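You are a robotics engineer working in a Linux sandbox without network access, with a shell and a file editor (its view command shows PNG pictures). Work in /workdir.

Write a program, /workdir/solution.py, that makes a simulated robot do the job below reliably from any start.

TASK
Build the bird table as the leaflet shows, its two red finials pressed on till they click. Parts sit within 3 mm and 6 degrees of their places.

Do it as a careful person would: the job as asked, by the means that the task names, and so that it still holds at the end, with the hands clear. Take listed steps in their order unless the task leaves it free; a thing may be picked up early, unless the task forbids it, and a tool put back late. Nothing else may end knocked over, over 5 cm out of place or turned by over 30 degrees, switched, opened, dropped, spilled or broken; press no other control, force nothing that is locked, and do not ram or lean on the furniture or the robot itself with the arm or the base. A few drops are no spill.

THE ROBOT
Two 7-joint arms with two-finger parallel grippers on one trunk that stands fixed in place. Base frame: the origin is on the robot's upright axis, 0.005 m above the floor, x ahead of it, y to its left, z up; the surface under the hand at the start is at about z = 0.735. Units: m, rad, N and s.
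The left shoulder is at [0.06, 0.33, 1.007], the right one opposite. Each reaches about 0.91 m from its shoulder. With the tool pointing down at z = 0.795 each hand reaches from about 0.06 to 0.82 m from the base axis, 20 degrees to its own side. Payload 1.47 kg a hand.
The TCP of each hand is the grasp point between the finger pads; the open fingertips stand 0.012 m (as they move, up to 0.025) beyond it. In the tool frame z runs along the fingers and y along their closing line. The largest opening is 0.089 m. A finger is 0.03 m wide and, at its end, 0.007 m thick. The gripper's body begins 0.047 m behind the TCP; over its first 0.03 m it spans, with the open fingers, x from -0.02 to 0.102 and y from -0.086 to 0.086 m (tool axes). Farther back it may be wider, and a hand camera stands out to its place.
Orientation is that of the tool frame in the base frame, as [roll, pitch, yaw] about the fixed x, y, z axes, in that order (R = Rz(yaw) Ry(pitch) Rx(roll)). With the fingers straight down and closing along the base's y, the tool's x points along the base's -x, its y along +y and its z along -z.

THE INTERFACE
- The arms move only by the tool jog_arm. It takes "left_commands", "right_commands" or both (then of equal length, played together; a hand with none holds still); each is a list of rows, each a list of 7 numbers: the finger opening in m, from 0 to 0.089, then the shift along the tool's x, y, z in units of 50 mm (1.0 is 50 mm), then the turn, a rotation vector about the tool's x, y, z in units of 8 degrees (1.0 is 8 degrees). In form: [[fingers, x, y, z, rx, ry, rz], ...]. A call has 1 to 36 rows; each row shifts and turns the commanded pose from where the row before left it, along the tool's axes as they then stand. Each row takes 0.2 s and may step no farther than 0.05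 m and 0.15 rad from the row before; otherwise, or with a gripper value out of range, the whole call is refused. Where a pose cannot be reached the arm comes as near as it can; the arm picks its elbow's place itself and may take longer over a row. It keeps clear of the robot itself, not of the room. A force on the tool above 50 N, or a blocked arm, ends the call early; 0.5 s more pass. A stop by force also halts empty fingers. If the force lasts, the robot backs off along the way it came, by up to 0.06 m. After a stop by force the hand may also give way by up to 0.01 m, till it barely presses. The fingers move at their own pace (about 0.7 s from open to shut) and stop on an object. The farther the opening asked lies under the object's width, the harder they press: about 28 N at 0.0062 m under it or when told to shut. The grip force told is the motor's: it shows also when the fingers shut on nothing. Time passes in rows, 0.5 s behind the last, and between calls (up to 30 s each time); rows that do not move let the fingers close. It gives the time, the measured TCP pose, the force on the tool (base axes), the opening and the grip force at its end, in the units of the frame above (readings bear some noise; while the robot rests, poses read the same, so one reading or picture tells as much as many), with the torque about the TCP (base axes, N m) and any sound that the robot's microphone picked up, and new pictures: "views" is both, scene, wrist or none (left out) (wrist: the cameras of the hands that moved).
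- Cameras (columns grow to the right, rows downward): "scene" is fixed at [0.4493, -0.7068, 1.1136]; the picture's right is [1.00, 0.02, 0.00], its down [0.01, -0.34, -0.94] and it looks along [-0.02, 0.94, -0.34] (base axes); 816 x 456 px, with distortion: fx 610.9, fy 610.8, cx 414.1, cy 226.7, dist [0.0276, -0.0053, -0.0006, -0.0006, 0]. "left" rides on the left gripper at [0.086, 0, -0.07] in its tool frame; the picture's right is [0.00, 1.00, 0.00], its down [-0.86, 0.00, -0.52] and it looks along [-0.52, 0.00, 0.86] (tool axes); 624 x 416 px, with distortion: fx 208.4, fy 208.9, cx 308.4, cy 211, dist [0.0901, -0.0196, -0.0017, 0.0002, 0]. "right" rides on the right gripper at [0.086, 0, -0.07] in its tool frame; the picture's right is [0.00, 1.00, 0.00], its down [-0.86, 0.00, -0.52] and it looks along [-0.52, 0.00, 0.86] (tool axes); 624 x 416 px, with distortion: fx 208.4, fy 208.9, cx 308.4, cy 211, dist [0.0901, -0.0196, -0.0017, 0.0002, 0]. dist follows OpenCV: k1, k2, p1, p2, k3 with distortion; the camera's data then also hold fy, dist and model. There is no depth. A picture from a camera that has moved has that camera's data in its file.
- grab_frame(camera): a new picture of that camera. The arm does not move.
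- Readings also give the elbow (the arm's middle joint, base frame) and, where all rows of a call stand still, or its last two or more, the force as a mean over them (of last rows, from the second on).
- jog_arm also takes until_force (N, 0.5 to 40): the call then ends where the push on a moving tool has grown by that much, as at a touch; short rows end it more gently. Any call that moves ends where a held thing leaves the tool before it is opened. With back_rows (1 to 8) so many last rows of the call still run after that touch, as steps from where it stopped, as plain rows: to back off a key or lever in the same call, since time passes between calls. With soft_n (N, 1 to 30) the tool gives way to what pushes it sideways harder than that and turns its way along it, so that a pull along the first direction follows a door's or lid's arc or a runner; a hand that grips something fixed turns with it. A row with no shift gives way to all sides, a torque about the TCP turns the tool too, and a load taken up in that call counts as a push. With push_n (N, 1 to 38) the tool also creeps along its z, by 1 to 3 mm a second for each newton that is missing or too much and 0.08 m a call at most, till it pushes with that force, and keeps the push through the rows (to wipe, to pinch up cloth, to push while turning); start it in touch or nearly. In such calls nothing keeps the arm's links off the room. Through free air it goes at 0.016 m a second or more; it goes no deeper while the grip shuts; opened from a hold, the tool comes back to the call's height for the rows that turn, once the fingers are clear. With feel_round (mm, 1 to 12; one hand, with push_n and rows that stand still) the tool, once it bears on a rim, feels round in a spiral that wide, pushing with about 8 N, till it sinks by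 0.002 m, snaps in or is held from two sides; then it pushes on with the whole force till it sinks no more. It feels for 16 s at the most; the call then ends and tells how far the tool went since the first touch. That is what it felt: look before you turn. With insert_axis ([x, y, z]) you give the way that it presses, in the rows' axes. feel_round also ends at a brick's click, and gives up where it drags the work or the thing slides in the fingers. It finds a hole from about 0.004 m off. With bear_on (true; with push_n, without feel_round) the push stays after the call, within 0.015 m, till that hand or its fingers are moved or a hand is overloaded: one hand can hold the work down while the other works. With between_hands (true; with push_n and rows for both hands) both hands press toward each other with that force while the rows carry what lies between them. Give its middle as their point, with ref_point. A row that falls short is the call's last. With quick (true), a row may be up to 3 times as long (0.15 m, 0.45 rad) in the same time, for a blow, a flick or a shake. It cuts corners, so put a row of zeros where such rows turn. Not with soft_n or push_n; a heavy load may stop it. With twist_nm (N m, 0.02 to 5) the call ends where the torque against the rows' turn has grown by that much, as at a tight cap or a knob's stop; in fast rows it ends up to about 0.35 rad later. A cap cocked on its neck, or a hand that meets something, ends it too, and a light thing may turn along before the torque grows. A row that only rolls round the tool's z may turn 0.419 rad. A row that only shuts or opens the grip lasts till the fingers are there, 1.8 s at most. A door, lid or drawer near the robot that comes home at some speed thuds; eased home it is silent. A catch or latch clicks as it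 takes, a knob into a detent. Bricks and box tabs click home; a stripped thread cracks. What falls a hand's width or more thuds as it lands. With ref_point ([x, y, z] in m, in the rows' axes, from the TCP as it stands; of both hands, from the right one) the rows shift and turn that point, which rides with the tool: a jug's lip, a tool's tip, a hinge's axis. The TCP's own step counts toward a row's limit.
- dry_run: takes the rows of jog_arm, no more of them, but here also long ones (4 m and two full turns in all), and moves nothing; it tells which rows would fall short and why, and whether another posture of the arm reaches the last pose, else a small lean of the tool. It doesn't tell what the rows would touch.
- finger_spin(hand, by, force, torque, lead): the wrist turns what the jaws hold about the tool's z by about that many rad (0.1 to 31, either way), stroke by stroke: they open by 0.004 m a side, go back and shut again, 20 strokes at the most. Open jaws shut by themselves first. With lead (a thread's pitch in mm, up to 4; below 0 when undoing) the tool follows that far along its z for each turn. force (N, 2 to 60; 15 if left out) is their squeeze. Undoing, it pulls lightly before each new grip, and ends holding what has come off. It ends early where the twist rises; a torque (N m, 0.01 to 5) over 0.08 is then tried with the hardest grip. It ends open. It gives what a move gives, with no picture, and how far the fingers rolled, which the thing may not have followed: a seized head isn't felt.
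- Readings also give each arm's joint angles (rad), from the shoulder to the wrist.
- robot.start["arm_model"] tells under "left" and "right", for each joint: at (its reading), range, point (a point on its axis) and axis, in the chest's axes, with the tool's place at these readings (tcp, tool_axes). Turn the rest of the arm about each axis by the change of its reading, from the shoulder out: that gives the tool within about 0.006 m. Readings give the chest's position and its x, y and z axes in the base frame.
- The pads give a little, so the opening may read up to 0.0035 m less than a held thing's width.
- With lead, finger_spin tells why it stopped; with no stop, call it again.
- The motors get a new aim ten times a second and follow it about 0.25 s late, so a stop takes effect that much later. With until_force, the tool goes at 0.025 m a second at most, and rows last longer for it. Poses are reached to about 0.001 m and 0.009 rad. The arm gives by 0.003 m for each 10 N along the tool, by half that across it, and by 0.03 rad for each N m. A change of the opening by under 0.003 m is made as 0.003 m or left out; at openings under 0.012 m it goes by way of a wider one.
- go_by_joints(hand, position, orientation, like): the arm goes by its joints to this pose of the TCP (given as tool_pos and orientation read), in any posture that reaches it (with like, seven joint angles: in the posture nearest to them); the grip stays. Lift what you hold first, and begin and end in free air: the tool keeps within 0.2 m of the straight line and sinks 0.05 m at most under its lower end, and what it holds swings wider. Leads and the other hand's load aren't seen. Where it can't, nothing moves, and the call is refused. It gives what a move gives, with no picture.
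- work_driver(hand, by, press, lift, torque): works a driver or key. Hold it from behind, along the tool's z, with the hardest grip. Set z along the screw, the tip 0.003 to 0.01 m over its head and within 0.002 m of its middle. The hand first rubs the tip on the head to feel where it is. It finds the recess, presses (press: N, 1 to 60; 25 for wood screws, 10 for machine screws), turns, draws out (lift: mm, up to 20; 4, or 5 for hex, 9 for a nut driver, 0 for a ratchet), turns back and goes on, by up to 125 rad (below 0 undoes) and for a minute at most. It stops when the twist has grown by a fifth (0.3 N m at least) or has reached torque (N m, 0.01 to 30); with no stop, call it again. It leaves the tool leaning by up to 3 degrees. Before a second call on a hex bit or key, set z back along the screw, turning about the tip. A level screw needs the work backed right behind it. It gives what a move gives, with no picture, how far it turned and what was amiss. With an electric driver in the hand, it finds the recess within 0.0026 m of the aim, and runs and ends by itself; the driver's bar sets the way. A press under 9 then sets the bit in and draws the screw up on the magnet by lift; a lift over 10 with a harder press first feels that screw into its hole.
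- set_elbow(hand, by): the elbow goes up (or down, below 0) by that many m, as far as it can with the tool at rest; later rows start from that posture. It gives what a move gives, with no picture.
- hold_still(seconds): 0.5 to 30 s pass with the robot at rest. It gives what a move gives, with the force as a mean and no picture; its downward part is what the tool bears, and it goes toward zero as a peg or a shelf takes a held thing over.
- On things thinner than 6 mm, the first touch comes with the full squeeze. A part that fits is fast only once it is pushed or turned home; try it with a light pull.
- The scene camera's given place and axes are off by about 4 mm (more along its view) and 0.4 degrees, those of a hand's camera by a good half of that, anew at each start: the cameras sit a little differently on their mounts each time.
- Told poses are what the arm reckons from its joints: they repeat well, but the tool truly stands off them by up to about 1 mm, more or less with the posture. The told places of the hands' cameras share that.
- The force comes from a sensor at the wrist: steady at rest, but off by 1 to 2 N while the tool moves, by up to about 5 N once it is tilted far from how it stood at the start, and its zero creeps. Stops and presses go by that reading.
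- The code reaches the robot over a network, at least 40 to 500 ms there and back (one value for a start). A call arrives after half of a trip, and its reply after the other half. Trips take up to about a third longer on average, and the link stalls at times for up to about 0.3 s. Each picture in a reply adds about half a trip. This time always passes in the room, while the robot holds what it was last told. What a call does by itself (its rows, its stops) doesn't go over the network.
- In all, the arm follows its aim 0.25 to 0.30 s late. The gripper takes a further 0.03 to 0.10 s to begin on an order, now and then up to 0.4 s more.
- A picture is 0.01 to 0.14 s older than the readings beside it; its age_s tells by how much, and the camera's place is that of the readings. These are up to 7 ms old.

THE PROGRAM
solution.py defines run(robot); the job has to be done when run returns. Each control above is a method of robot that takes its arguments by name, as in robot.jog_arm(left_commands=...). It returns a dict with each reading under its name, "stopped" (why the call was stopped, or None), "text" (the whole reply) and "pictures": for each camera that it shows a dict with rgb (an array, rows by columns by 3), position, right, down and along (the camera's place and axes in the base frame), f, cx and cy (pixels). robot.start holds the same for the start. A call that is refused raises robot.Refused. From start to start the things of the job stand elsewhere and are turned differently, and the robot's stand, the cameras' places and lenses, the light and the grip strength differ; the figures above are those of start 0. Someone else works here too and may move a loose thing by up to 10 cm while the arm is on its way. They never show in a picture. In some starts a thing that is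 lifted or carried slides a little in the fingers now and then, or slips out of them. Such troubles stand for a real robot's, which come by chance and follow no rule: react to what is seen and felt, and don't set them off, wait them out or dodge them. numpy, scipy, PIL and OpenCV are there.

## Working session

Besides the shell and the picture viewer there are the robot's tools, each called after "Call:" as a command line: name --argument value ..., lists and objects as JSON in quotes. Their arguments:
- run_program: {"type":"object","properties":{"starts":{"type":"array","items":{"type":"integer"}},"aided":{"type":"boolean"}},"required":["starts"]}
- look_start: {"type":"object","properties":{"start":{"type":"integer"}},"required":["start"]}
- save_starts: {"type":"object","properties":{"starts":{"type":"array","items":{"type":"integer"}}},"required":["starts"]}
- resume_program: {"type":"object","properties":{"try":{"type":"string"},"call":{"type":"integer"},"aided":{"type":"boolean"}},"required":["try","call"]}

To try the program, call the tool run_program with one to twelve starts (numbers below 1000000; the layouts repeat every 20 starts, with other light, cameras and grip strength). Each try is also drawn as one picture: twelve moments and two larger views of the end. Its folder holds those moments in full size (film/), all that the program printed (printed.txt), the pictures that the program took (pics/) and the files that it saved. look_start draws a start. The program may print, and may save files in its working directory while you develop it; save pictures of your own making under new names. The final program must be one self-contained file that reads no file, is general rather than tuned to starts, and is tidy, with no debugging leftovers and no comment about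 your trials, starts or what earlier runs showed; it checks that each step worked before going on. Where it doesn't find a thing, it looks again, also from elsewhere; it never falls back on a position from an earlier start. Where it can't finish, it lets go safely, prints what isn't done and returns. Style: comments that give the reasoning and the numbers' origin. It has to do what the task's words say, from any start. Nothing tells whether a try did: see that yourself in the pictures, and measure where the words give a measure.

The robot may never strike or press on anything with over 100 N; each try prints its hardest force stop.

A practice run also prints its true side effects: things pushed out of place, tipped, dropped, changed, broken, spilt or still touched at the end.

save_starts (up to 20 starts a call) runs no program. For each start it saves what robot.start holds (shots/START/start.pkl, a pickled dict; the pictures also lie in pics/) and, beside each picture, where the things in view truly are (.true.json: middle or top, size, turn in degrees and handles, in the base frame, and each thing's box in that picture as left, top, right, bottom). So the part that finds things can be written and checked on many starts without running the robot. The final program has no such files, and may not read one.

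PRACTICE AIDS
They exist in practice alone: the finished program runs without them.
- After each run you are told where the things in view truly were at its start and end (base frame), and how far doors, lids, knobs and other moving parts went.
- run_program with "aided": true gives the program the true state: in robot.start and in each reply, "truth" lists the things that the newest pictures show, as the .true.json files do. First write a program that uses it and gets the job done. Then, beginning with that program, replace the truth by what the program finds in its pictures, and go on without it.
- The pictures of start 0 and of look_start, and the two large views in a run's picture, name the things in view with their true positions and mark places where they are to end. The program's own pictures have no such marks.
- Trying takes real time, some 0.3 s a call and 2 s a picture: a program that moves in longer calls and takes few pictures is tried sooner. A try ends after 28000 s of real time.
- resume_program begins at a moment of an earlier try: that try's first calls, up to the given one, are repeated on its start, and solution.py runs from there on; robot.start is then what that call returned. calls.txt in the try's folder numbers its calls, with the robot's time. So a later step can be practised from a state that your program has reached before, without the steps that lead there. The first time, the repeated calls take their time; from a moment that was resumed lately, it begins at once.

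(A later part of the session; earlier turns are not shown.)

```bash
cd /workdir/dev; cat src/50_arm.py
```

```text
# ----------------------------------------------------------------------------
# The arms
# ----------------------------------------------------------------------------

CLEAR_HEIGHT = 1.07  # 7 cm over the leaflet, the tallest thing on the table
MOST_ROWS = 36       # that one call of jog_arm takes


class Setback(Exception):
    """A step did not work out; looking again and starting it anew may help."""

    blame = 3.0  # what is added to the cost of trying it in just the same way


class Mishap(Setback):
    """A setback that may well have come by chance."""

    blame = 0.6


class Kinematics:
    """One arm's geometry, from the robot's own model of it."""

    def __init__(self, start, side):
        model, chest = start["arm_model"][side], np.array(start["chest position"])
        self.zero = np.array(model["at"])
        self.low, self.high = np.transpose(model["range"])
        self.points, self.axes = model["point"] + chest, unit(np.array(model["axis"]))
        self.crosses = np.cross(np.eye(3), self.axes[:, None])  # for Rodrigues' formula
        rotation = Rotation.from_euler("xyz", start[side + "_orientation"]).as_matrix()
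        self.tool = pose(rotation, model["tcp"] + chest)
        self.shoulder = self.points[0]
        self.sense = np.sign(self.axes[0, 2])  # the arms mirror each other

    def chain(self, joints):
        """Tool poses, joint places and joint axes for rows of joint angles."""
        T = np.tile(np.eye(4), (len(joints), 1, 1))
        points, axes = np.zeros((2, len(joints), 7, 3))
        for i, angle in enumerate((joints - self.zero).T[..., None, None]):
            R = T[:, :3, :3]
            points[:, i], axes[:, i] = R @ self.points[i] + T[:, :3, 3], R @ self.axes[i]
            K = self.crosses[i]
            T[:, :3, :3] = R @ (np.eye(3) + np.sin(angle) * K + (1 - np.cos(angle)) * (K @ K))
            T[:, :3, 3] = points[:, i] - T[:, :3, :3] @ self.points[i]
        return T @ self.tool, points, axes

    def bearing(self, position):
        offset = position - self.shoulder
        return np.arctan2(offset[..., 1], offset[..., 0])

    def rough_postures(self, targets):
        joints = np.tile([0, 0.3, 0, 1.7, 0, 1.14, 0], (len(targets), 1))  # elbow up, tool down
        joints[:, 0] = self.sense * self.bearing(targets[:, :3, 3] - 0.2 * targets[:, :3, 2])
        roll = self.chain(joints)[0].transpose(0, 2, 1)[:, :3, :3] @ targets[:, :3, :3]
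        joints[:, 6] = self.sense * np.arctan2(roll[:, 1, 0] - roll[:, 0, 1],
                                               roll[:, 0, 0] + roll[:, 1, 1])
        return joints

    def postures(self, targets, near=None):
        """Joint angles for tool poses (elbow up, or near given ones), and which are in reach."""
        joints = self.rough_postures(targets) if near is None else np.tile(near, (len(targets), 1))
        for round_ in range(24):
            # The spare joint is spent on keeping the three rolling joints near their middles.
            pull = np.array([0, 0, 1, 0, 0.1, 0, 0.01]) * (2e-4 if round_ < 18 else 0)
            joints = np.clip(joints, self.low, self.high)
            tools, points, axes = self.chain(joints)
            twist = Rotation.from_matrix(targets[:, :3, :3] @ tools[:, :3, :3].transpose(0, 2, 1))
            error = np.hstack([targets[:, :3, 3] - tools[:, :3, 3], 0.3 * twist.as_rotvec()])
            J = np.concatenate([np.cross(axes, tools[:, None, :3, 3] - points), 0.3 * axes], 2)
            step = np.linalg.solve(J @ J.transpose(0, 2, 1) + np.diag(pull + 2e-4),
                                   J @ error[..., None] - (pull * joints)[..., None])[..., 0]
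            joints = joints + step / np.maximum(1, np.abs(step).max(1, keepdims=True) / 0.4)
        good = (norm(error) < 0.5 * MM) & (joints[:, 3] > 0.6)  # at 0.4 the elbow is straight
        # The robot keeps the wrist off the columns on which the two arms stand.
        for column, berth in ((self.shoulder, 0.13), (self.shoulder * (1, -1, 1), 0.26)):
            good &= norm((points[:, 4:] - column)[..., :2]).min(1) > berth
        return np.clip(joints, self.low, self.high), good

    def strain(self, targets):
        """A cost for each pose, growing as the arm stretches or a joint nears its stop."""
        joints, good = self.postures(targets)
        room = np.minimum(joints - self.low, self.high - joints).min(1)
        good &= (joints[:, 3] > 0.8) & (room > 0.2) & (np.abs(joints[:, 2]) < 0.7)
        cost = 3 * np.maximum(1.15 - joints[:, 3], 0) + 3 * np.maximum(0.5 - room, 0)
        return np.where(good, cost, np.inf)


class Arm:
    """One arm's readings and its plain moves."""

    def __init__(self, rig, side):
        self.rig, self.side = rig, side
        self.kinematics = Kinematics(rig.robot.start, side)
        self.mount = np.zeros(6)
        self.read(rig.robot.start)
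        self.aim, self.jaws = self.T, WIDE_OPEN  # what the arm was last told
        self.held = self.carry = None            # its load, and the plan by which it took it
        self.failures = []                       # (tool pose, blame) of what went wrong
        # It waits outside its own shoulder, higher than anything on the table.
        self.outward = np.sign(self.kinematics.shoulder[1])
        self.waiting_pose = pointing_down((0.33, 0.55 * self.outward, CLEAR_HEIGHT),
                                          -90 * DEG * self.outward)

    def read(self, reply):
        rotation = Rotation.from_euler("xyz", reply[self.side + "_orientation"]).as_matrix()
        self.T = pose(rotation, reply[self.side + "_tool_pos"])
        self.joints = np.array(reply[self.side + "_joint angles"])
        self.force = np.array(reply[self.side + "_wrist_force"])  # dev
        self.opening = reply[self.side + "_gripper_width"]

    def load_at(self, T):
        """The gripper and what it holds, as they would stand with the tool at T."""
        bodies = [Body(gripper_shape(round(self.opening / MM)), T)]
        return bodies + ([Body(self.held.shape, T @ self.held.T)] if self.held else [])

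    def blame(self, tools):
        """The cost of earlier failures, which falls on all poses within 3 cm and 25 degrees."""
        return sum(blame * ((norm(tools[..., :3, 3] - failed[:3, 3]) < 0.03)
                            & ((tools[..., :3, :3] * failed[:3, :3]).sum((-1, -2)) > 2.8))
                   for failed, blame in self.failures)

    def grips(self, width):
        return -3.5 * MM < self.opening - width < 2.5 * MM  # the pads give by up to 3.5 mm

    def check(self, amiss):
        """Raise if a move went wrong. The robot then aims at where the tool stands."""
        if amiss:
            self.rig.call("hold_still", seconds=1.5)  # emptied fingers shut, and what fell settles
            aim, self.aim = self.aim, self.T
        if self.held and self.opening < self.jaws + 1.5 * MM:
            raise Mishap(f"the {self.held.shape.name} slipped out of the fingers")
        if amiss:
            self.failures.append((aim, Setback.blame))
            raise Setback(f"the {self.side} arm fell short")

    def swing(self, target, joints, halvings=2):
        """Go by the joints, which also brings a drifted elbow back up.

        The robot refuses a wide arc or cuts across it, so that is done in halves.
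        """
        start, middle, end = self.kinematics.chain(np.linspace(self.joints, joints, 3))[0]
        if not halvings or norm((middle - (start + end) / 2)[:3, 3]) < 0.1:
            try:
                reply = self.rig.call(
                    "go_by_joints", hand=self.side, position=target[:3, 3].tolist(),
                    orientation=Rotation.from_matrix(target[:3, :3]).as_euler("xyz").tolist(),
                    like=joints.tolist())
            except Setback:
                if not halvings:
                    raise
            else:
                self.aim = target
                self.check(reply["stopped"])
                return
        self.swing(middle, (self.joints + joints) / 2, halvings - 1)
        self.swing(target, joints, halvings - 1)

    def jog(self, steps, **options):
        rows = [[self.jaws, *map(float, step / spread(50, 8))] for step in steps]
        return self.rig.call("jog_arm", **{self.side + "_commands": rows}, **options)

    def follow(self, poses):
        reply = self.jog([step_between(a, b) for a, b in zip([self.aim] + poses, poses)])
        self.aim = poses[-1]
        self.check(reply["stopped"] or "out of reach" in reply["text"]
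                   or np.any(np.abs(step_between(self.aim, self.T)) > spread(6, 2)))

    def steps_to(self, target, pace):
        way = step_between(self.aim, target)
        count = int(min(max(norm(way[:3]) / pace, norm(way[3:]) / 0.1) + 1, MOST_ROWS))
        return stations(self.aim, target, count)[1:]

    def line(self, target, pace=25 * MM):
        """Go straight, pace m a row."""
        self.follow(self.steps_to(target, pace))

    def feel(self, target, pace, force):
        """Go straight till the push has grown by force (N), and tell whether it has."""
        start, poses = self.aim, self.steps_to(target, pace)
        reply = self.jog([step_between(a, b) for a, b in zip([start] + poses, poses)],
                         until_force=force)
        self.aim = target
        if reply["stopped"]:  # the robot then aims at the point of the line next to the tool
            way = step_between(start, target)
            gone = step_between(start, self.T)[:3] @ way[:3] / (way[:3] @ way[:3] + 1e-12)
            self.aim = nudged(start, way * gone)
        self.check("out of reach" in reply["text"])
        return bool(reply["stopped"])

    def set_jaws(self, opening):
        opening = float(np.clip(opening, 0, WIDE_OPEN))
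        if opening != self.jaws:
            self.jaws = opening
            self.jog([np.zeros(6)])


class Rig:
    """The robot: its two arms, its cameras and its microphone."""

    def __init__(self, robot):
        self.robot = robot
        self.arms = [Arm(self, "left"), Arm(self, "right")]
        self.mounts = {"scene": np.zeros(6), **{arm.side: arm.mount for arm in self.arms}}
        self.clicked = False

    def other(self, arm):
        return self.arms[arm is self.arms[0]]

    def call(self, control, **arguments):
        try:
            reply = getattr(self.robot, control)(**arguments)
        except self.robot.Refused as refusal:
            raise Setback(f"{control} was refused: {refusal}") from refusal
        for arm in self.arms:
            if arm.side + "_tool_pos" in reply:
                arm.read(reply)
        self.clicked |= any(sound in str(reply.get("heard")) for sound in ("click", "snap"))
        return reply

    def view(self, camera):
        reply = self.call("grab_frame", camera=camera)
        grippers = [arm.load_at(arm.T)[0] for arm in self.arms]
        return View(reply["pictures"][camera], self.mounts[camera],
                    {arm: arm.T for arm in self.arms}, grippers)
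```

```bash
cd /workdir/dev; cat src/60_bench.py
```

```text
# ----------------------------------------------------------------------------
# The bench: what is on it, and moving about over it
# ----------------------------------------------------------------------------

TABLE_TOP = ((0.2, -0.7), (1.1, 0.95))  # all that the hands reach, and the leaflet behind it


class Bench:
    """Where everything is believed to be. built starts with the floor, which carries the rest."""

    def __init__(self, rig):
        self.rig = rig
        self.fixtures, self.loose, self.built = [], [], []
        self.table = 0.735  # as stated, until it has been measured

    @property
    def bodies(self):
        return self.fixtures + self.loose + self.built

    @property
    def scenery(self):
        return self.bodies + [arm.held for arm in self.rig.arms if arm.held]

    @property
    def well_lit(self):
        """The built parts, save those in the roof's shade."""
        return [body for body in self.built if body.shape in (PANEL, CAP, FINIAL)] or self.built

    @property
    def height(self):
        """How tall the bird table is so far."""
        return max(body.corners[:, 2].max() for body in self.built) - self.table

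    def goal(self, place):
        return self.built[0].T @ place.T

    def occupant(self, place, bodies):
        """The part that sits in a place, a little closer than the 3 mm allowed, or None."""
        goal = Body(place.shape, self.goal(place))
        leeway = CATCH if place.shape is FINIAL else 0
        return next((body for body in bodies if body.shape is place.shape
                     and norm(body.centre - goal.centre) < 2.3 * MM + leeway
                     and body.shape.apart(body.T, goal.T) < 4.5 * MM + leeway), None)

    def mates(self, place):
        """The built parts that take the part of this place."""
        goal = Body(place.shape, self.goal(place))
        return [body for body in self.built
                if body.shape is place.mate and body.gap_to(goal, 2 * MM) < 2 * MM]

    def lacking(self, shape, belief=0):
        """How many parts of this shape are unaccounted for, or not believed in so much."""
        return (sum(place.shape is shape for place in PLACES)
                - sum(body.shape is shape and body.belief >= belief for body in self.scenery))

    def clearance(self, body, enough, bodies=None):
        gaps = [body.gap_to(other, enough) for other in (self.bodies if bodies is None else bodies)]
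        return min([enough, body.corners[:, 2].min() - self.table] + gaps)

    # -- moving ---------------------------------------------------------------

    def is_clear(self, arm, poses, margin):
        other = self.rig.other(arm)
        obstacles = self.bodies + other.load_at(other.T)
        return all(self.clearance(body, margin, obstacles) >= margin
                   for T in poses for body in arm.load_at(T))

    def drawn_in(self, arm, T, margin, near=None):
        """T, brought to or from the shoulder till it is in reach and clear; None if it never is."""
        inward = unit((arm.kinematics.shoulder - T[:3, 3]) * (1, 1, 0))
        ways = 0.015 * np.r_[0:17, -1:-9:-1]
        poses = np.array([shift(inward * way) @ T for way in ways])
        joints, good = arm.kinematics.postures(poses, near)
        good &= arm.blame(poses) < Setback.blame
        return next(((T, q) for T, q in zip(poses[good], joints[good])
                     if self.is_clear(arm, [T], margin)), None)

    def make_way_for(self, arm):
        other = self.rig.other(arm)
        if not other.held:
            self.park(other)

    def park(self, arm):
        if not np.allclose(arm.aim, arm.waiting_pose):
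            self.cross(arm, arm.waiting_pose)

    def travel(self, arm, target):
        self.make_way_for(arm)
        self.cross(arm, target)

    def cross(self, arm, target):
        """Go up, across and down to target, no higher than the things on the way demand."""
        rises = (0, 0.025, 0.05, 0.08, 0.12, 0.16, 0.21, 0.27, 0.34)
        # Room wanted on the way up, across and down; a hand that is in touch has to do without.
        margins = np.array([(6, 28, 6), (3, 17, 2), (-5, 17, 2)]) * MM
        for (leaving, passing, arriving), rise in itertools.product(margins, rises):
            height = min(arm.aim[2, 3], target[2, 3]) + rise
            ends = [self.drawn_in(arm, shift(Z * max(height - T[2, 3], 0)) @ T, passing + MM, near)
                    for T, near in ((arm.aim, arm.joints), (target, None))]
            if not all(ends):
                continue
            (up, first), (over, last) = ends
            arc = arm.kinematics.chain(np.linspace(first, last, 30))[0]
            chord = arc.copy()  # the robot only promises to keep near this line
            chord[:, :3, 3] = np.linspace(up[:3, 3], over[:3, 3], len(arc))
            if (self.is_clear(arm, stations(arm.aim, up, 8)[1:], leaving)
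                    and self.is_clear(arm, stations(target, over, 8)[1:], arriving)
                    and self.is_clear(arm, arc, passing) and self.is_clear(arm, chord, 5 * MM)):
                if not np.allclose(up, arm.aim):
                    arm.line(up)
                arm.swing(over, last)
                if not np.allclose(over, target):
                    arm.line(target)
                return
        raise Setback(f"the {arm.side} arm has no clear way")

    # -- looking --------------------------------------------------------------

    def look_from(self, arm, poses):
        """Yields a view from each of the tool poses, or from as near as the arm gets."""
        self.make_way_for(arm)
        for T in poses:
            stand = self.drawn_in(arm, T, 35 * MM)  # room for the fingers to open out of the view
            if not stand:
                continue
            try:
                self.cross(arm, stand[0])
            except Setback:
                if arm.held:
                    raise
                continue
            if not arm.held:
                arm.set_jaws(WIDE_OPEN)
            yield self.rig.view(arm.side)

    def look_round(self, point, skew=0):
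        """Four close views of a point. Their two slants also tell how the camera is mounted."""
        arm = min(self.rig.arms, key=lambda a: (not a.held, norm(a.kinematics.shoulder - point)))
        bearing = arm.kinematics.bearing(point) + skew
        views = list(self.look_from(arm, [
            pointing_down(point, bearing - yaw * DEG * arm.outward, pitch * DEG) @ shift(-0.21 * Z)
            for yaw, pitch in [(135, 35), (45, -15), (-45, -15), (-135, 35)]]))
        return views or [self.rig.view(arm.side)]

    def calibrate(self, views, reach):
        """Fit everything known together with the cameras' mounts."""
        fit(views, [resting(body) for body in self.bodies], self.bodies, reach, True)
        self.table = np.mean([body.T[2, 3] for body in self.built[:1] + self.fixtures[:2]])

    def find_large(self, views, shape, levels, patch=TABLE_TOP):
        found = search(views, shape, patch, [pose()], levels, self.bodies, 6)
        agreement, body = next(found, (0, None))
        log("found", round(agreement, 2), body and desc(body))  # dev
        if agreement < REFUTED:  # the cameras are not calibrated yet, so little is asked
            raise Setback(f"the {shape.name} is nowhere to be seen")
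        return body

    def ways_to_lie(self, shape, effort):
        """Turns and heights to search: as laid out (0), on any face (1), leaning or on top (2)."""
        levels = self.table + np.array([0, TRAY_HEIGHT, TRAY_HEIGHT + RAIL_HEIGHT])
        if effort == 0:
            return [(shape.rests[:2 if shape is FINIAL else 1], levels)]
        if effort == 1:
            return [(shape.rests, levels)]
        tops = np.unique(np.round([body.corners[:, 2].max() for body in self.loose + self.built], 2))
        leaning = [turn(axis * angle * DEG) @ rest for rest in shape.rests[:3]
                   for axis in (X, Y) for angle in (-36, -18, 18, 36)]
        return [(shape.rests[:3], tops), (leaning, levels[:2])]

    def trusted(self, shape):
        """All that is known, save doubtful parts of this shape, which may have been misread."""
        return [body for body in self.bodies if body.shape is not shape or body.belief >= CONVINCING]

    def credit(self, views, body):
        """The strict support of a loose part, less if it floats or is sunk into something."""
        others = [other for other in self.trusted(body.shape) if other is not body]
        agreement, shown = support(views, [body], others, True)
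        if shown < 0.4 or agreement < GONE:
            return 0.0
        if body.shape in WITH_TENON and body.T[2, 2] > 0.99:  # it stands in a hole
            return agreement * (1 if self.clearance(body, MM, others) < 0 else 0.7)
        if any(map(body.overlaps, others)):
            return 0.0
        if body.shape is CAP and body.gap_to(self.fixtures[2], 0.01) < 0.01:
            agreement *= 0.6  # the leaflet's white borders look much like it
        gap = self.clearance(body, 0.01, others) / MM
        return agreement * np.interp(gap, (-6, -2, 3, 10), (0.5, 1, 1, 0.7))

    def find_lean(self, views, body):
        """Fit a fallen part anew, tipped about one corner after another, as it may lean."""
        shape, dice = body.shape, np.random.default_rng(0)

        def fitted(T):
            trial = Body(shape, T)
            fit(views, [Freedom([trial], spread(4, 12))], self.bodies, 5)
            return self.credit(views, trial), trial.T

        first = best = self.credit(views, body), body.T
        for count in range(90):
            if best[0] > 0.75 or count > 30 and best[0] < REFUTED:
                break
            corner, axis = dice.choice(shape.corners), dice.choice([X, Y, Z, shape.axis])
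            lever = norm(np.cross(shape.corners - corner, axis)).max()
            tipped = best[1] @ turn_about(corner, axis * dice.normal(0, 10 * MM) / lever)
            if shape.is_round and count % 8 == 7:  # its two ends are easily mixed up
                tipped = best[1] @ turn_about(shape.centre, X * np.pi)
            option = fitted(shift(Z * dice.normal(0, 2 * MM)) @ tipped)
            best = option if option[0] > best[0] else best
        body.belief, body.T = best if best[0] > first[0] + UNLIKELY / 2 else first
        if shape is PANEL and body.T[2, 2] < 0:  # its top has all the edges of its underside
            righted = max((fitted(body.T @ turn_about(4 * MM * Z, axis * np.pi)) for axis in (X, Y)),
                          key=lambda option: option[0])
            if righted[0] > 0.65 * body.belief:
                body.T = righted[1]
        hovering = self.clearance(body, 3 * MM, self.trusted(shape))
        body.T = shift(-Z * max(hovering, 0)) @ body.T

    def find_parts(self, views, patch, effort):
        """Search for all that is lacking. Large parts first: small outlines fit within theirs."""
        for shape in sorted(HOLDS, key=lambda shape: -shape.radius):
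            for rests, levels in self.ways_to_lie(shape, effort):
                wanted, known = self.lacking(shape, CONVINCING), self.trusted(shape)
                plain = [view.without(known) for view in views if wanted]
                found = search(plain, shape, patch, rests, levels, known, strict=effort > 0)
                for agreement, body in itertools.islice(found, wanted and wanted + effort):
                    before = agreement  # dev
                    if effort:
                        self.find_lean(plain, body)
                        agreement = body.belief
                    log("found", effort, round(agreement, 2), desc(body), round(before, 2))  # dev
                    if agreement > (REFUTED + 0.05 if effort else CONVINCING - 0.05):
                        self.admit(body)
                    if not self.lacking(shape, CONVINCING):
                        break

    def admit(self, body):
        """Take a find for real. Doubtful ones stand only till a better one turns up."""
        rivals = [other for other in self.loose if other.shape is body.shape]
        doubles = [other for other in rivals if body.gap_to(other, MM) < -3 * MM]
        self.loose.append(body)
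        if doubles or self.lacking(body.shape) < 0:
            self.loose.remove(min([body] + (doubles or rivals), key=lambda other: other.belief))

    def fit_out(self, trays, shape, landmarks):
        """The tray that has these rails and racks, told by the parts along its -y edge."""
        centres = [body.centre for body in self.loose if body.shape in landmarks]
        if not centres:
            raise Setback(f"the {shape.name} is nowhere to be seen")
        poses = [tray.T @ twin for tray in trays for twin in BARE_TRAY.twins]
        return Body(shape, min(poses, key=lambda T: np.median(norm(moved(T, -0.12 * Y) - centres))))

    def survey(self, skew):
        """Find the large things from high up, then the parts from close to the trays."""
        self.fixtures, self.loose, self.built = [], [], []
        wide = [self.rig.view(camera) for camera in self.rig.mounts]
        for arm, spots in zip(self.rig.arms, [(0.25, 0.55), (0.0, -0.25)]):
            yaw = skew - 90 * DEG * arm.outward
            wide += self.look_from(
                arm, [pointing_down((0.52, y, CLEAR_HEIGHT), yaw, 10 * DEG) for y in spots])
        self.built.append(self.find_large(wide, FLOOR, self.table + np.arange(-8, 17, 8) * MM))
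        self.calibrate(wide, 4)
        behind = ((self.built[0].centre[0] + 0.15, TABLE_TOP[0][1]), TABLE_TOP[1])
        for shape, patch in ((BARE_TRAY, TABLE_TOP), (BARE_TRAY, TABLE_TOP), (LEAFLET, behind)):
            self.fixtures.append(self.find_large(wide, shape, [self.table], patch))
        trays = sorted(self.fixtures[:2], key=lambda tray: tray.centre[1])
        close = [view for tray in trays for view in self.look_round(tray.centre, skew)]
        self.calibrate(wide + close, 8)
        views, patch = wide[:1] + close, patch_round([tray.centre for tray in trays], 0.28)
        for _ in range(2):  # the parts found sharpen the calibration, and that the search
            self.find_parts(views, patch, 0)
            self.calibrate(wide + close, 3)
        self.fixtures[:2] = [self.fit_out(trays, *kind) for kind in TRAYS.items()]
        self.fixtures[2].shape = LEAFLET_STAND
        for body in self.loose:
            body.belief = self.credit(close, body) + UNLIKELY
        log("beliefs", np.array([body.belief for body in self.loose]))  # dev
        for effort in (1, 2):
            self.find_parts(views, patch, effort)
        log("table", self.table, {k: m / spread(1, 1) for k, m in self.rig.mounts.items()})  # dev
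        log("supports", np.array([support(close, [body], self.bodies)[0] for body in self.loose]))  # dev

    # -- keeping up to date ---------------------------------------------------

    def follow_floor(self, views):
        """Refine the place of all that is built, and tell whether it is still about there."""
        freedom = Freedom(self.built, spread((3, 3, 0.1), (0.03, 0.03, 2)))
        fit(views, [freedom], self.scenery, 6)
        agreement, shown = support(views, self.well_lit, self.scenery)
        log("  floor", freedom.step / spread(1, 1), round(agreement, 2), round(shown, 1))  # dev
        return agreement > CONVINCING - 0.05 or shown < 0.3

    def find_floor(self):
        """Look for the floor round its last place, and move all that is built along with it."""
        floor, others = self.built[0], self.fixtures + self.loose
        views = self.look_round(floor.centre + Z * 0.03)
        found = next(search(views, FLOOR, patch_round(floor.centre, 0.15), [pose()], [self.table],
                            others, 6), (0, floor))[1]
        log("FLOOR SEARCH", desc(found))  # dev
        # Its middle may be hidden, and its outline alone is the same either way round.
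        options = [[Body(body.shape, T @ inverse(floor.T) @ body.T) for body in self.built]
                   for T in (floor.T, found.T, found.T @ HALF_TURN)]
        self.built = max(options, key=lambda built: support(views, built, built + others)[0])
        self.follow_floor(views)

    def knocked_off(self, views):
        """The built parts that are plainly not in their places."""
        seen = {body: support(views, [body], self.scenery) for body in self.well_lit}
        return [body for body, (agreement, shown) in seen.items()
                if agreement < GONE and shown > 1.5 and body.shape is not FLOOR]

    def review(self, spot, skew, effort):
        """Look round a spot, forget what is not there, and search for what is lacking."""
        point = np.r_[spot[:2], self.table + 0.02]
        if effort == 2 and norm(point - self.built[0].centre) < 0.2:
            point[2] += 0.6 * self.height
        views = self.look_round(point, skew)
        if not self.follow_floor(views):
            self.find_floor()
        for body in self.knocked_off(views):
            log("GONE", desc(body))  # dev
            self.built.remove(body)
        for body in list(self.loose):
            trial, others = Body(body.shape, body.T), [b for b in self.scenery if b is not body]
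            fit(views, [resting(trial)], others, 4)
            agreement, shown = support(views, [trial], others)
            if shown > 1.2 and agreement < 0.5: log("  review", round(agreement, 2), round(shown, 1), desc(body))  # dev
            if shown > 1.2 and agreement < CONVINCING - 0.05:
                self.loose.remove(body)
            elif shown > 1.2:
                body.T = trial.T
                body.belief = max(body.belief, self.credit(views, body))
        for place in PLACES:  # a part may have dropped into its place, or onto it
            if self.lacking(place.shape) and self.mates(place):
                agreement, shown, body = self.seating(views, place)
                plain = [view.without(self.bodies, [body]) for view in views]
                body.belief = support(plain, [body], self.bodies, True)[0] + UNLIKELY
                if agreement > 0.4: log("  belief", round(body.belief, 2))  # dev
                if (min(agreement, body.belief) > CONVINCING and shown > 0.4
                        and not any(map(body.overlaps, self.bodies))):
                    self.loose.append(body)
        self.find_parts(views, patch_round(point, 0.22), effort)

    def hunt(self, shape, near, skew):
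        """Find the parts of a shape that are lacking: round a point, then all over the table."""
        spots = [np.array([x, y]) for x in (0.38, 0.66) for y in np.arange(-0.4, 0.7, 0.26)]
        spots = sorted(spots + [near[:2]], key=lambda spot: norm(spot - near[:2]))
        for some, effort in itertools.product((spots[:1], spots[1:4], spots[4:]), (1, 2)):
            for spot in some:
                if self.lacking(shape, CONVINCING if len(some) < 4 else 0):
                    self.review(spot, skew * effort, effort)

    def confirm(self, views, part):
        """Refine a part's place before the fingers close on it, and check that it is there."""
        # Two views on the way down give its height, on which the arms differ by a millimetre or so.
        tilt = 0.05 if part.shape.is_round else 0.3
        height = 0.1 if len(views) == 1 else 0.7
        others = [body for body in self.bodies if body is not part]
        before = part.centre  # dev
        fit(views, [Freedom([part], spread((2, 2, height), (tilt, tilt, 3)))], others, 5)
        agreement = support(views, [part], others)[0]
        # A long part that was slid along itself still fits fairly, so look for a better fit.
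        rest, level = turn_onto(part.T[2, :3], Z), part.corners[:, 2].min()
        better, rival = next(search(views[-1:], part.shape, patch_round(part.centre, 0.11), [rest],
                                    [level], others), (0, part))
        log("  confirm", round(agreement, 2), (part.centre - before) / MM, "rival", round(better, 2), round(part.shape.apart(part.T, rival.T) / MM))  # dev
        slid = (better > max(support(views[-1:], [part], others)[0], CONVINCING) + 0.05
                and part.shape.apart(part.T, rival.T) > 7 * MM and part.gap_to(rival, MM) < MM)
        if slid or agreement < REFUTED:
            if part in self.loose:
                self.loose.remove(part)
            raise Mishap(f"the {part.shape.name} has been moved")

    def locate(self, place, views):
        """Where a part has to go, going by the very parts that take it."""
        goal, mates = Body(place.shape, self.goal(place)), self.mates(place)
        copies = [Body(mate.shape, mate.T) for mate in mates]
        freedom = Freedom(copies, spread((1, 1, 0.3), (0.1, 0.1, 0.5)), shift(goal.centre))
        fit(views, [freedom], copies + [body for body in self.scenery if body not in mates], 3)
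        log("  mates", len(mates), freedom.step / spread(1, 1))  # dev
        return copies[0].T @ inverse(mates[0].T) @ goal.T

    def seating(self, views, place):
        """The likeliest way in which a part sits at a place: its support, views of it, and it."""
        # It may be seated, stand on the rim or on a ledge, or have only one end in.
        shape, goal = place.shape, self.goal(place)
        starts = [(0, pose())]
        for rise in {place.depth, 6 * MM}:
            starts.append((UNLIKELY, shift(Z * rise)))
            for axis in [Y, -Y] + [X, -X] * (shape is DISH):
                tilt = turn_about(shape.centre, axis * rise / shape.radius / 1.8)
                starts.append((UNLIKELY, shift(Z * rise / 2) @ tilt))
        options = []
        for handicap, T in starts:
            body = Body(shape, goal @ T)
            fit(views, [Freedom([body], spread(1, 0.7))], self.bodies, 4)
            agreement, shown = support(views, [body], self.bodies)
            options.append((agreement - handicap, shown, body))
        best = max(options, key=lambda option: option[0])  # dev
        if best[1] > 0.3: log("  SITS", shape.name, np.array([o[0] for o in options]), round(best[1], 1), round(shape.apart(best[2].T, goal) / MM, 1), (moved(inverse(goal), best[2].centre) - shape.centre) / MM)  # dev
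        return max(options, key=lambda option: option[0])

    def inspect(self, arm, place):
        """See how a part that was just let go sits: from where the hand is, and from the side."""
        centre = moved(self.goal(place), place.shape.centre)
        yaw = np.arctan2(arm.T[0, 1], -arm.T[1, 1])
        sides = np.array([pointing_down(centre, yaw + angle * DEG, -10 * DEG) @ shift(-0.13 * Z)
                          for angle in (90, -90, 50, -50, 130, -130)])
        sides = sides[np.argsort(arm.kinematics.strain(sides), kind="stable")]
        views = [self.rig.view(arm.side), *itertools.islice(self.look_from(arm, sides), 1)]
        self.follow_floor(views)
        log("  built", np.array([support(views, [b], self.bodies) for b in self.built]).T.round(1).tolist())  # dev
        agreement, _, body = self.seating(views, place)
        if agreement < REFUTED + 0.05:
            raise Setback(f"the {place.shape.name} did not stay in its place")
        self.loose.append(body)
        for other in self.knocked_off(views):
            raise Mishap(f"the {other.shape.name} is no longer in its place")

    def check_over(self):
        """Look round the finished bird table, whose roof has had to bear the pressing."""
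        views = self.look_round(np.mean([body.centre for body in self.well_lit], 0))
        self.follow_floor(views)
        log("  FINAL", np.array([support(views, [b], self.bodies) for b in self.built]).T.round(1).tolist())  # dev
        for body in self.knocked_off(views):
            self.built.remove(body)
            raise Setback(f"the {body.shape.name} is no longer in its place")
```

```bash
cd /workdir/dev; cat src/70_plan.py
```

```text
# ----------------------------------------------------------------------------
# Choosing hands and grips
# ----------------------------------------------------------------------------

# Where a hold's point may lie on the 30 mm pad: so far off its middle, and from its tip.
# The spots near the corners let a slanted hand take a low part.
PAD_SPOTS = [(0, 12), (0, 8), (0, 5.5), (0, 3.5)] + [
    (side * aside, deep) for side in (-1, 1)
    for aside, deep in [(7, 8), (9.5, 5.5), (7, 3.5), (9.5, 4), (11.5, 3.5)]]
MOST_LEAN = 62 * DEG  # beyond it the wrist would be on the table
HOVER = 0.055         # the fingers wait so far back, which clears even a post's tenon
RELAY_COST, HANDOVER_COST = 2.0, 5.0  # on a scale where a hand that leans 30 degrees costs 1

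# One carry: the tool is at start @ grip when it takes the part, at goal @ grip when it lets go.
# One of no width drags the part along under the shut fingertips.
Carry = collections.namedtuple("Carry", "cost arm part grip width opening start goal")
# One carry, or two that meet in the air; a final route ends in the bird table.
Route = collections.namedtuple("Route", "cost carries final")


def cheapest(options):
    return min(filter(None, options), key=lambda option: option.cost, default=None)


def way_out(T):
    """The direction in which a part leaves its seat: its own z, unless it lies on its side."""
    return T[:3, 2] * np.sign(T[2, 2]) if abs(T[2, 2]) > 0.8 else Z


def lean_cost(tools):
    lean = np.arccos(np.clip(-tools[..., 2, 2], -1, 1))
    return np.where(lean < MOST_LEAN, (lean / (30 * DEG)) ** 2, np.inf)


def approach(tool, opening):
    """The open gripper at a tool pose and on its way there."""
    shape = gripper_shape(round(opening / MM))
    return [Body(shape, tool @ shift(-Z * back)) for back in (0, 0.02, 0.04)]


def berth_cost(bench, tool):
    """The housing's shape is only roughly known, so it gives the bird table a wide berth."""
    housings = [Body(HOUSING, shift(Z * rise) @ tool @ shift(-Z * back))
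                for rise in (0, 0.04) for back in (0, HOVER)]
    room = min(housing.gap_to(body, 22 * MM) for housing in housings for body in bench.built)
    return np.interp(room / MM, (2, 8, 22), (12, 3.5, 0)) if room > 2 * MM else np.inf


@functools.lru_cache(maxsize=None)
def grips_of(shape):
    """Tool poses in the part's frame for each hold, slant and pad spot; their widths and costs."""
    grips = []
    for (point, axis, width, cost), slant in itertools.product(HOLDS[shape], range(0, 360, 15)):
        frame = shift(np.multiply(point, MM)) @ turn_onto(Y, axis) @ turn(Y * slant * DEG)
        grips += [(frame @ shift((aside * MM, 0, deep * MM - fingertip(width * MM))),
                   width * MM, cost + 5 / deep + abs(aside) / 50) for aside, deep in PAD_SPOTS]
    return [np.array(column) for column in zip(*grips)]


class Stance:
    """What each grip would cost one arm, for a part at one pose or any that looks the same."""

    def __init__(self, bench, arm, part, T):
        if part.shape.is_round:  # its holds close along y, so that is made level
            T = T @ turn(Z * np.arctan2(T[2, 1], T[2, 0]))
        self.bench, self.arm, self.part = bench, arm, part
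        self.obstacles = [body for body in bench.bodies if body is not part] + [Body(part.shape, T)]
        self.grips, self.widths, self.own_costs = grips_of(part.shape)
        self.poses = T @ np.array(part.shape.twins)
        self.openings = {}
        tools = self.poses @ self.grips[:, None]
        self.costs = lean_cost(tools)
        underside = self.obstacles[-1].corners[:, 2].min()
        for width in set(self.widths):  # no bit of the hand may be as low as that
            these = (self.widths == width)[:, None] & (self.costs < np.inf)
            heights = tools[these, 2, :3] @ gripper_shape(round(width / MM)).corners.T
            room = heights.min(1) + tools[these, 2, 3] - underside
            self.costs[these] += np.where(room > 1.2 * MM, 0, np.inf)
        # The pad spots lie so close together that the first one tells the reach for all.
        asked = self.costs.reshape(-1, len(PAD_SPOTS), len(self.poses)).min(1) < np.inf
        strain = np.zeros(asked.shape)
        if asked.any():
            first = tools[::len(PAD_SPOTS)][asked]
            strain[asked] = arm.kinematics.strain(shift(Z * 0.015) @ first)
            for beyond in (first @ shift(-Z * HOVER), shift(way_out(T) * 0.045) @ first):
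                strain[asked] += np.where(arm.kinematics.postures(beyond)[1], 0, np.inf)
        self.costs += np.repeat(strain, len(PAD_SPOTS), 0) + arm.blame(tools)

    def confirm(self, grip):
        """Add the cost of crowding to a grip's best pose. It is slow, so it is done on demand."""
        key = grip, self.costs[grip].argmin()
        if key in self.openings:
            return True
        tool, cost = self.poses[key[1]] @ self.grips[grip], np.inf
        for slack, extra in ((10 * MM, 0), (4 * MM, 1.5)):
            self.openings[key] = self.widths[grip] + slack
            rooms = (self.bench.clearance(body, 4 * MM, self.obstacles)
                     for body in approach(tool, self.openings[key]))
            room = next(rooms)
            if room > 1.2 * MM and min(rooms) > 1.2 * MM:
                cost = extra + (4 - room / MM) / 4 + berth_cost(self.bench, tool)
                break
        self.costs[key] += cost
        return False


def best_carry(start, goal, whim=0):
    """The cheapest grip that suits two stances, or None. whim is added to the grips' costs."""
    while True:
        costs = start.costs.min(1) + goal.costs.min(1) + start.own_costs
        grip = (costs + whim).argmin()
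        if costs[grip] == np.inf:
            return None
        if start.confirm(grip) and goal.confirm(grip):
            first, last = start.costs[grip].argmin(), goal.costs[grip].argmin()
            opening = min(start.openings[grip, first], goal.openings[grip, last])
            return Carry(costs[grip], start.arm, start.part, start.grips[grip], start.widths[grip],
                         opening, start.poses[first], goal.poses[last])


def meeting_pose(bench, give, take, twin):
    """(cost, pose) of a part in the air at which both hands have their grips, or None."""
    grips = give.grip, twin @ take.grip
    giving, taking = approach(grips[0], give.opening), approach(grips[1], take.opening)
    pairs = [(giving[0], body) for body in taking] + [(taking[0], body) for body in giving]
    if any(one.gap_to(other, 5 * MM) < 5 * MM for one, other in pairs):
        return None
    # The line between the wrists runs across the robot, so each arm keeps to its own side.
    across = unit((grips[1] - grips[0])[:3, 2]) * give.arm.outward
    facing = turn_onto(across, Y) @ shift(-give.part.shape.centre)
    poses = np.array([shift((0.48, y, bench.table + height)) @ turn(Z * yaw * DEG)
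                      @ turn(Y * pitch * DEG) @ facing
                      for y in (-0.12, 0.12) for height in (0.15, 0.22, 0.3)
                      for yaw in (-30, 0, 30) for pitch in range(0, 360, 30)])
    poses = poses[np.maximum(*((poses @ grip)[:, 2, 2] for grip in grips)) < 0.1]
    costs = 5 * (poses[:, 2, 3] - bench.table)  # the lower, the less harm in a fall
    for carry, grip in zip((give, take), grips):
        costs += carry.arm.kinematics.strain(poses @ grip) + 1 + (poses @ grip)[:, 2, 2]
    bodies = giving + taking + [Body(give.part.shape, pose())]
    return next(((costs[i], poses[i]) for i in np.argsort(costs) if costs[i] < np.inf and all(
        bench.clearance(Body(body.shape, poses[i] @ body.T), 0.03) >= 0.03 for body in bodies)), None)


def best_handover(start, goal):
    """Two carries that pass a part from hand to hand, which can turn it any way up; or None."""
    # There are millions of pairs of grips, so a sample is drawn that favours the cheap ones.
    dice, twins = np.random.default_rng(len(goal.arm.failures)), start.part.shape.twins
    samples, routes = [], []
    for _ in range(150):
        give, take = (best_carry(stance, stance, -dice.gumbel(size=len(stance.grips)))
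                      for stance in (start, goal))
        if not (give and take):
            return None
        samples.append((give.cost / 2 + take.cost, give, take, twins[dice.integers(len(twins))]))
    for cost, give, take, twin in sorted(samples, key=lambda sample: sample[0]):
        meeting = len(routes) < 4 and meeting_pose(start.bench, give, take, twin)
        if meeting:
            carries = [give._replace(goal=meeting[1]), take._replace(start=meeting[1] @ twin)]
            routes.append(Route(cost + meeting[0] / 3, carries, False))
    return cheapest(routes)


def free_spots(bench, part, rest, near):
    """Poses in which a part could be put down: near some points, but away from the bird table."""
    shape = part.shape
    others = [body for body in bench.bodies if body is not part]
    # The table's own edges are not known, but it does extend between the things on it.
    walls = ConvexHull(np.vstack([body.corners[:, :2] for body in bench.fixtures])).equations
    grid = np.mgrid[0.36:0.75:0.03, -0.3:0.6:0.03].reshape(2, -1).T
    costs = np.max([norm(grid - point[:2]) for point in near], 0)
    berth = FLOOR.radius + 0.6 * bench.height
    costs += 2 * np.maximum(berth - norm(grid - bench.built[0].centre[:2]), 0)
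    lying = rest @ shift(-shape.centre)
    lying[2, 3] -= moved(lying, shape.skin)[:, 2].min()
    yaws = np.arange(0, max(shape.yaw_period(rest[2, :3]) - 0.1, 0.1), 30 * DEG)
    for spot, yaw in itertools.product(grid[np.argsort(costs)], yaws):
        body = Body(shape, shift(np.r_[spot, bench.table]) @ turn(Z * yaw) @ lying)
        feet = np.c_[body.corners[:, :2], np.full(len(shape.corners), bench.table + 5 * MM)]
        if any(tray.distance(feet).max() < -4 * MM for tray in bench.fixtures[:2]):
            body.T[2, 3] += TRAY_HEIGHT
        # Raised a little, it must be as far from all else as from what it would stand on.
        if (feet[:, :2] @ walls[:, :2].T + walls[:, 2]).max() < -0.02 and all(
                bench.clearance(Body(shape, shift(Z * rise) @ body.T), rise, others) > rise - 2 * MM
                for rise in (4 * MM, 20 * MM)):
            yield body.T


def stopovers(bench, part):
    """Yields both arms' stances at free spots: with the part upright, then lying as it does."""
    shape = part.shape
    rests = [rest for rest in shape.rests if shape not in WITH_TENON or abs(rest[2, 2]) < 0.9]
    ups = part.T[2, :3] @ np.array(shape.twins)[:, :3, :3]
    shoulders = [arm.kinematics.shoulder for arm in bench.rig.arms]
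    for i in sorted({0, np.argmax([max(ups @ rest[2, :3]) for rest in rests])}):
        for T in itertools.islice(free_spots(bench, part, rests[i], shoulders), 24):
            yield [Stance(bench, arm, part, T) for arm in bench.rig.arms]


def best_route(bench, parts, goal):
    """The first leg of the best way to bring one of the parts to a goal, or None.

    If no hand can both take a part and set it in with ease, the part is put down where, and
    turned how, a second carry becomes easy. Where one hand cannot do that, two do.
    """
    arms = bench.rig.arms
    starts = {part: [Stance(bench, arm, part, part.T) for arm in arms] for part in parts}
    goals = {part: [Stance(bench, arm, part, goal) for arm in arms] for part in parts}
    direct = cheapest(cheapest(map(best_carry, starts[part], goals[part])) for part in parts)
    routes = [direct and Route(direct.cost, [direct], True)]
    if direct and direct.cost < 2 * RELAY_COST:
        return routes[0]
    easiest = cheapest(best_carry(start, start) for part in parts for start in starts[part])
    if not easiest:
        return None
    starts, goals = starts[easiest.part], goals[easiest.part]
    onwards = [[], []]  # for each arm: (cost from there on, stance) of spots that it can serve
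    for stops in stopovers(bench, easiest.part):
        second = cheapest(map(best_carry, stops, goals))
        for start, stop, onward in zip(starts, stops, onwards) if second else []:
            first = best_carry(start, stop)
            if first:  # a put-down needs little accuracy, so an awkward one counts less
                routes.append(Route(first.cost / 3 + second.cost + RELAY_COST, [first], False))
            elif not onward and best_carry(stop, stop):
                onward.append((second.cost + RELAY_COST, stop))
        if len(routes) > 16:
            break
    for start, last, onward in zip(starts[::-1], goals, onwards):
        for further, end in [(0, last)] + onward:
            if not any(route and route.cost < further + HANDOVER_COST + 1 for route in routes):
                route = best_handover(start, end)
                routes.append(route and Route(route.cost + further + HANDOVER_COST, route.carries,
                                              end is last))
    return cheapest(routes)


def make_room(bench, parts):
    """A route that takes the first of the parts that can be moved to a free spot, or None."""
    for part in parts:
        starts = [Stance(bench, arm, part, part.T) for arm in bench.rig.arms]
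        for stops in stopovers(bench, part) if cheapest(map(best_carry, starts, starts)) else []:
            carry = cheapest(map(best_carry, starts, stops))
            if carry and part.shape.apart(carry.start, carry.goal) > 0.03:
                return Route(carry.cost, [carry], False)
    return None


def fingertips_on(point):
    """Tool poses, upright or leaning, in which the shut fingers bear on a point."""
    leans = [pose()] + [turn(turn(Z * side * DEG)[:3, 0] * lean * DEG)
                        for lean in (15, 30, 42) for side in range(0, 360, 45)]
    tools = np.array([shift(point) @ lean @ pointing_down((0, 0, 0), yaw * DEG)
                      for lean in leans for yaw in range(0, 360, 30)])
    lowest = np.clip(-20 * tools[:, 2, :3], -1, 1) * (0.015, 0.007, fingertip(0))  # of the pads
    return tools @ np.array([shift(-corner) for corner in lowest])


def laid_flat(bench, shape, T):
    """The pose that a part takes up at T once it no longer leans on anything."""
    ups = [rest[2, :3] @ twin[:3, :3] for rest in shape.rests for twin in shape.twins]
    up = T[:3, :3] @ max(ups, key=lambda up: T[2, :3] @ up)
    centre = moved(T, shape.centre)
    T = shift(centre) @ turn_onto(up, Z) @ shift(-centre) @ T
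    foot = np.r_[centre[:2], bench.table + 5 * MM][None]
    level = bench.table + TRAY_HEIGHT * any(tray.distance(foot) < 0 for tray in bench.fixtures[:2])
    return shift(Z * (level - moved(T, shape.skin)[:, 2].min())) @ T


def best_drag(bench, part, way):
    """The carry that drags a part by so much, or None."""
    others = [body for body in bench.bodies if body is not part]
    plumb = part.centre + np.arange(0.06, -0.01, -MM)[:, None] * Z
    tools = fingertips_on(plumb[np.argmax(part.distance(plumb) < MM)])
    options = [(cost, arm, tool) for arm in bench.rig.arms for tool, cost in zip(
        tools, lean_cost(tools) + arm.blame(tools) + arm.kinematics.strain(tools)
        + arm.kinematics.strain(shift(way) @ tools)) if cost < np.inf]
    for cost, arm, tool in sorted(options, key=lambda option: option[0]):
        if all(bench.clearance(Body(gripper_shape(0), T), 2 * MM, others) >= 2 * MM
               and berth_cost(bench, T) < 4 for T in stations(tool, shift(way) @ tool, 6)):
            return Carry(cost, arm, part, inverse(part.T) @ tool, 0, 0, part.T, shift(way) @ part.T)
    return None


def drag_out(bench, part, climb):
    """A route that drags a hemmed-in, leaning or far part to where a hand can take it, or None.

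    On its way it may have to climb so high.
    """
    shape, others = part.shape, [body for body in bench.bodies if body is not part]
    axis = part.T[:3, :3] @ shape.axis
    headings = [turn(Z * (np.arctan2(axis[1], axis[0]) + angle * DEG))[:3, 0]
                for angle in range(0, 360, 15)]
    routes, raised = [], shift(Z * (climb + 3 * MM))
    for length in np.arange(0.02, 0.17, 0.02):
        headings = [heading for heading in headings if len(routes) < 8 and bench.clearance(
            Body(shape, raised @ shift(heading * length) @ part.T), MM, others) > -2 * MM]
        for heading in headings:
            T = laid_flat(bench, shape, shift(heading * length) @ part.T)
            if bench.clearance(Body(shape, raised @ T), MM, others) < MM:
                continue
            stances = [Stance(bench, arm, part, shift(Z * climb) @ T) for arm in bench.rig.arms]
            onward = cheapest(map(best_carry, stances, stances))
            carry = onward and best_drag(bench, part, heading * (length + 0.01))  # the part lags
            if carry:
                routes.append(Route(carry.cost + onward.cost + 10 * length, [carry], False))
    return cheapest(routes)


def plan(bench, place):
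    """The next route towards filling a place."""
    def near(bodies, margin):
        return [other for other in bench.loose if other not in bodies
                and any(body.gap_to(other, margin) < margin for body in bodies)]

    goal = bench.goal(place)
    room = [Body(place.shape, goal @ shift(Z * rise)) for rise in (0, place.depth)]
    in_the_way = near(room, 4 * MM)
    parts = [body for body in in_the_way or bench.loose if body.shape is place.shape]
    neighbours, roomier = near(parts + room, 15 * MM), copy.copy(bench)
    roomier.loose = [body for body in bench.loose if body not in neighbours]
    route = ((len(in_the_way) < 2 and best_route(bench, parts, goal))
             or make_room(bench, in_the_way)
             or (neighbours and best_route(roomier, parts, goal) and make_room(bench, neighbours))
             or make_room(bench, parts)
             or cheapest(drag_out(bench, part, 0) for part in in_the_way or parts)
             or make_room(bench, neighbours)
             or cheapest(drag_out(bench, part, RAIL_HEIGHT) for part in in_the_way or parts))
    if not route:
        raise Setback(f"no way was found to bring the {place.shape.name} to its place")
    return route
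```

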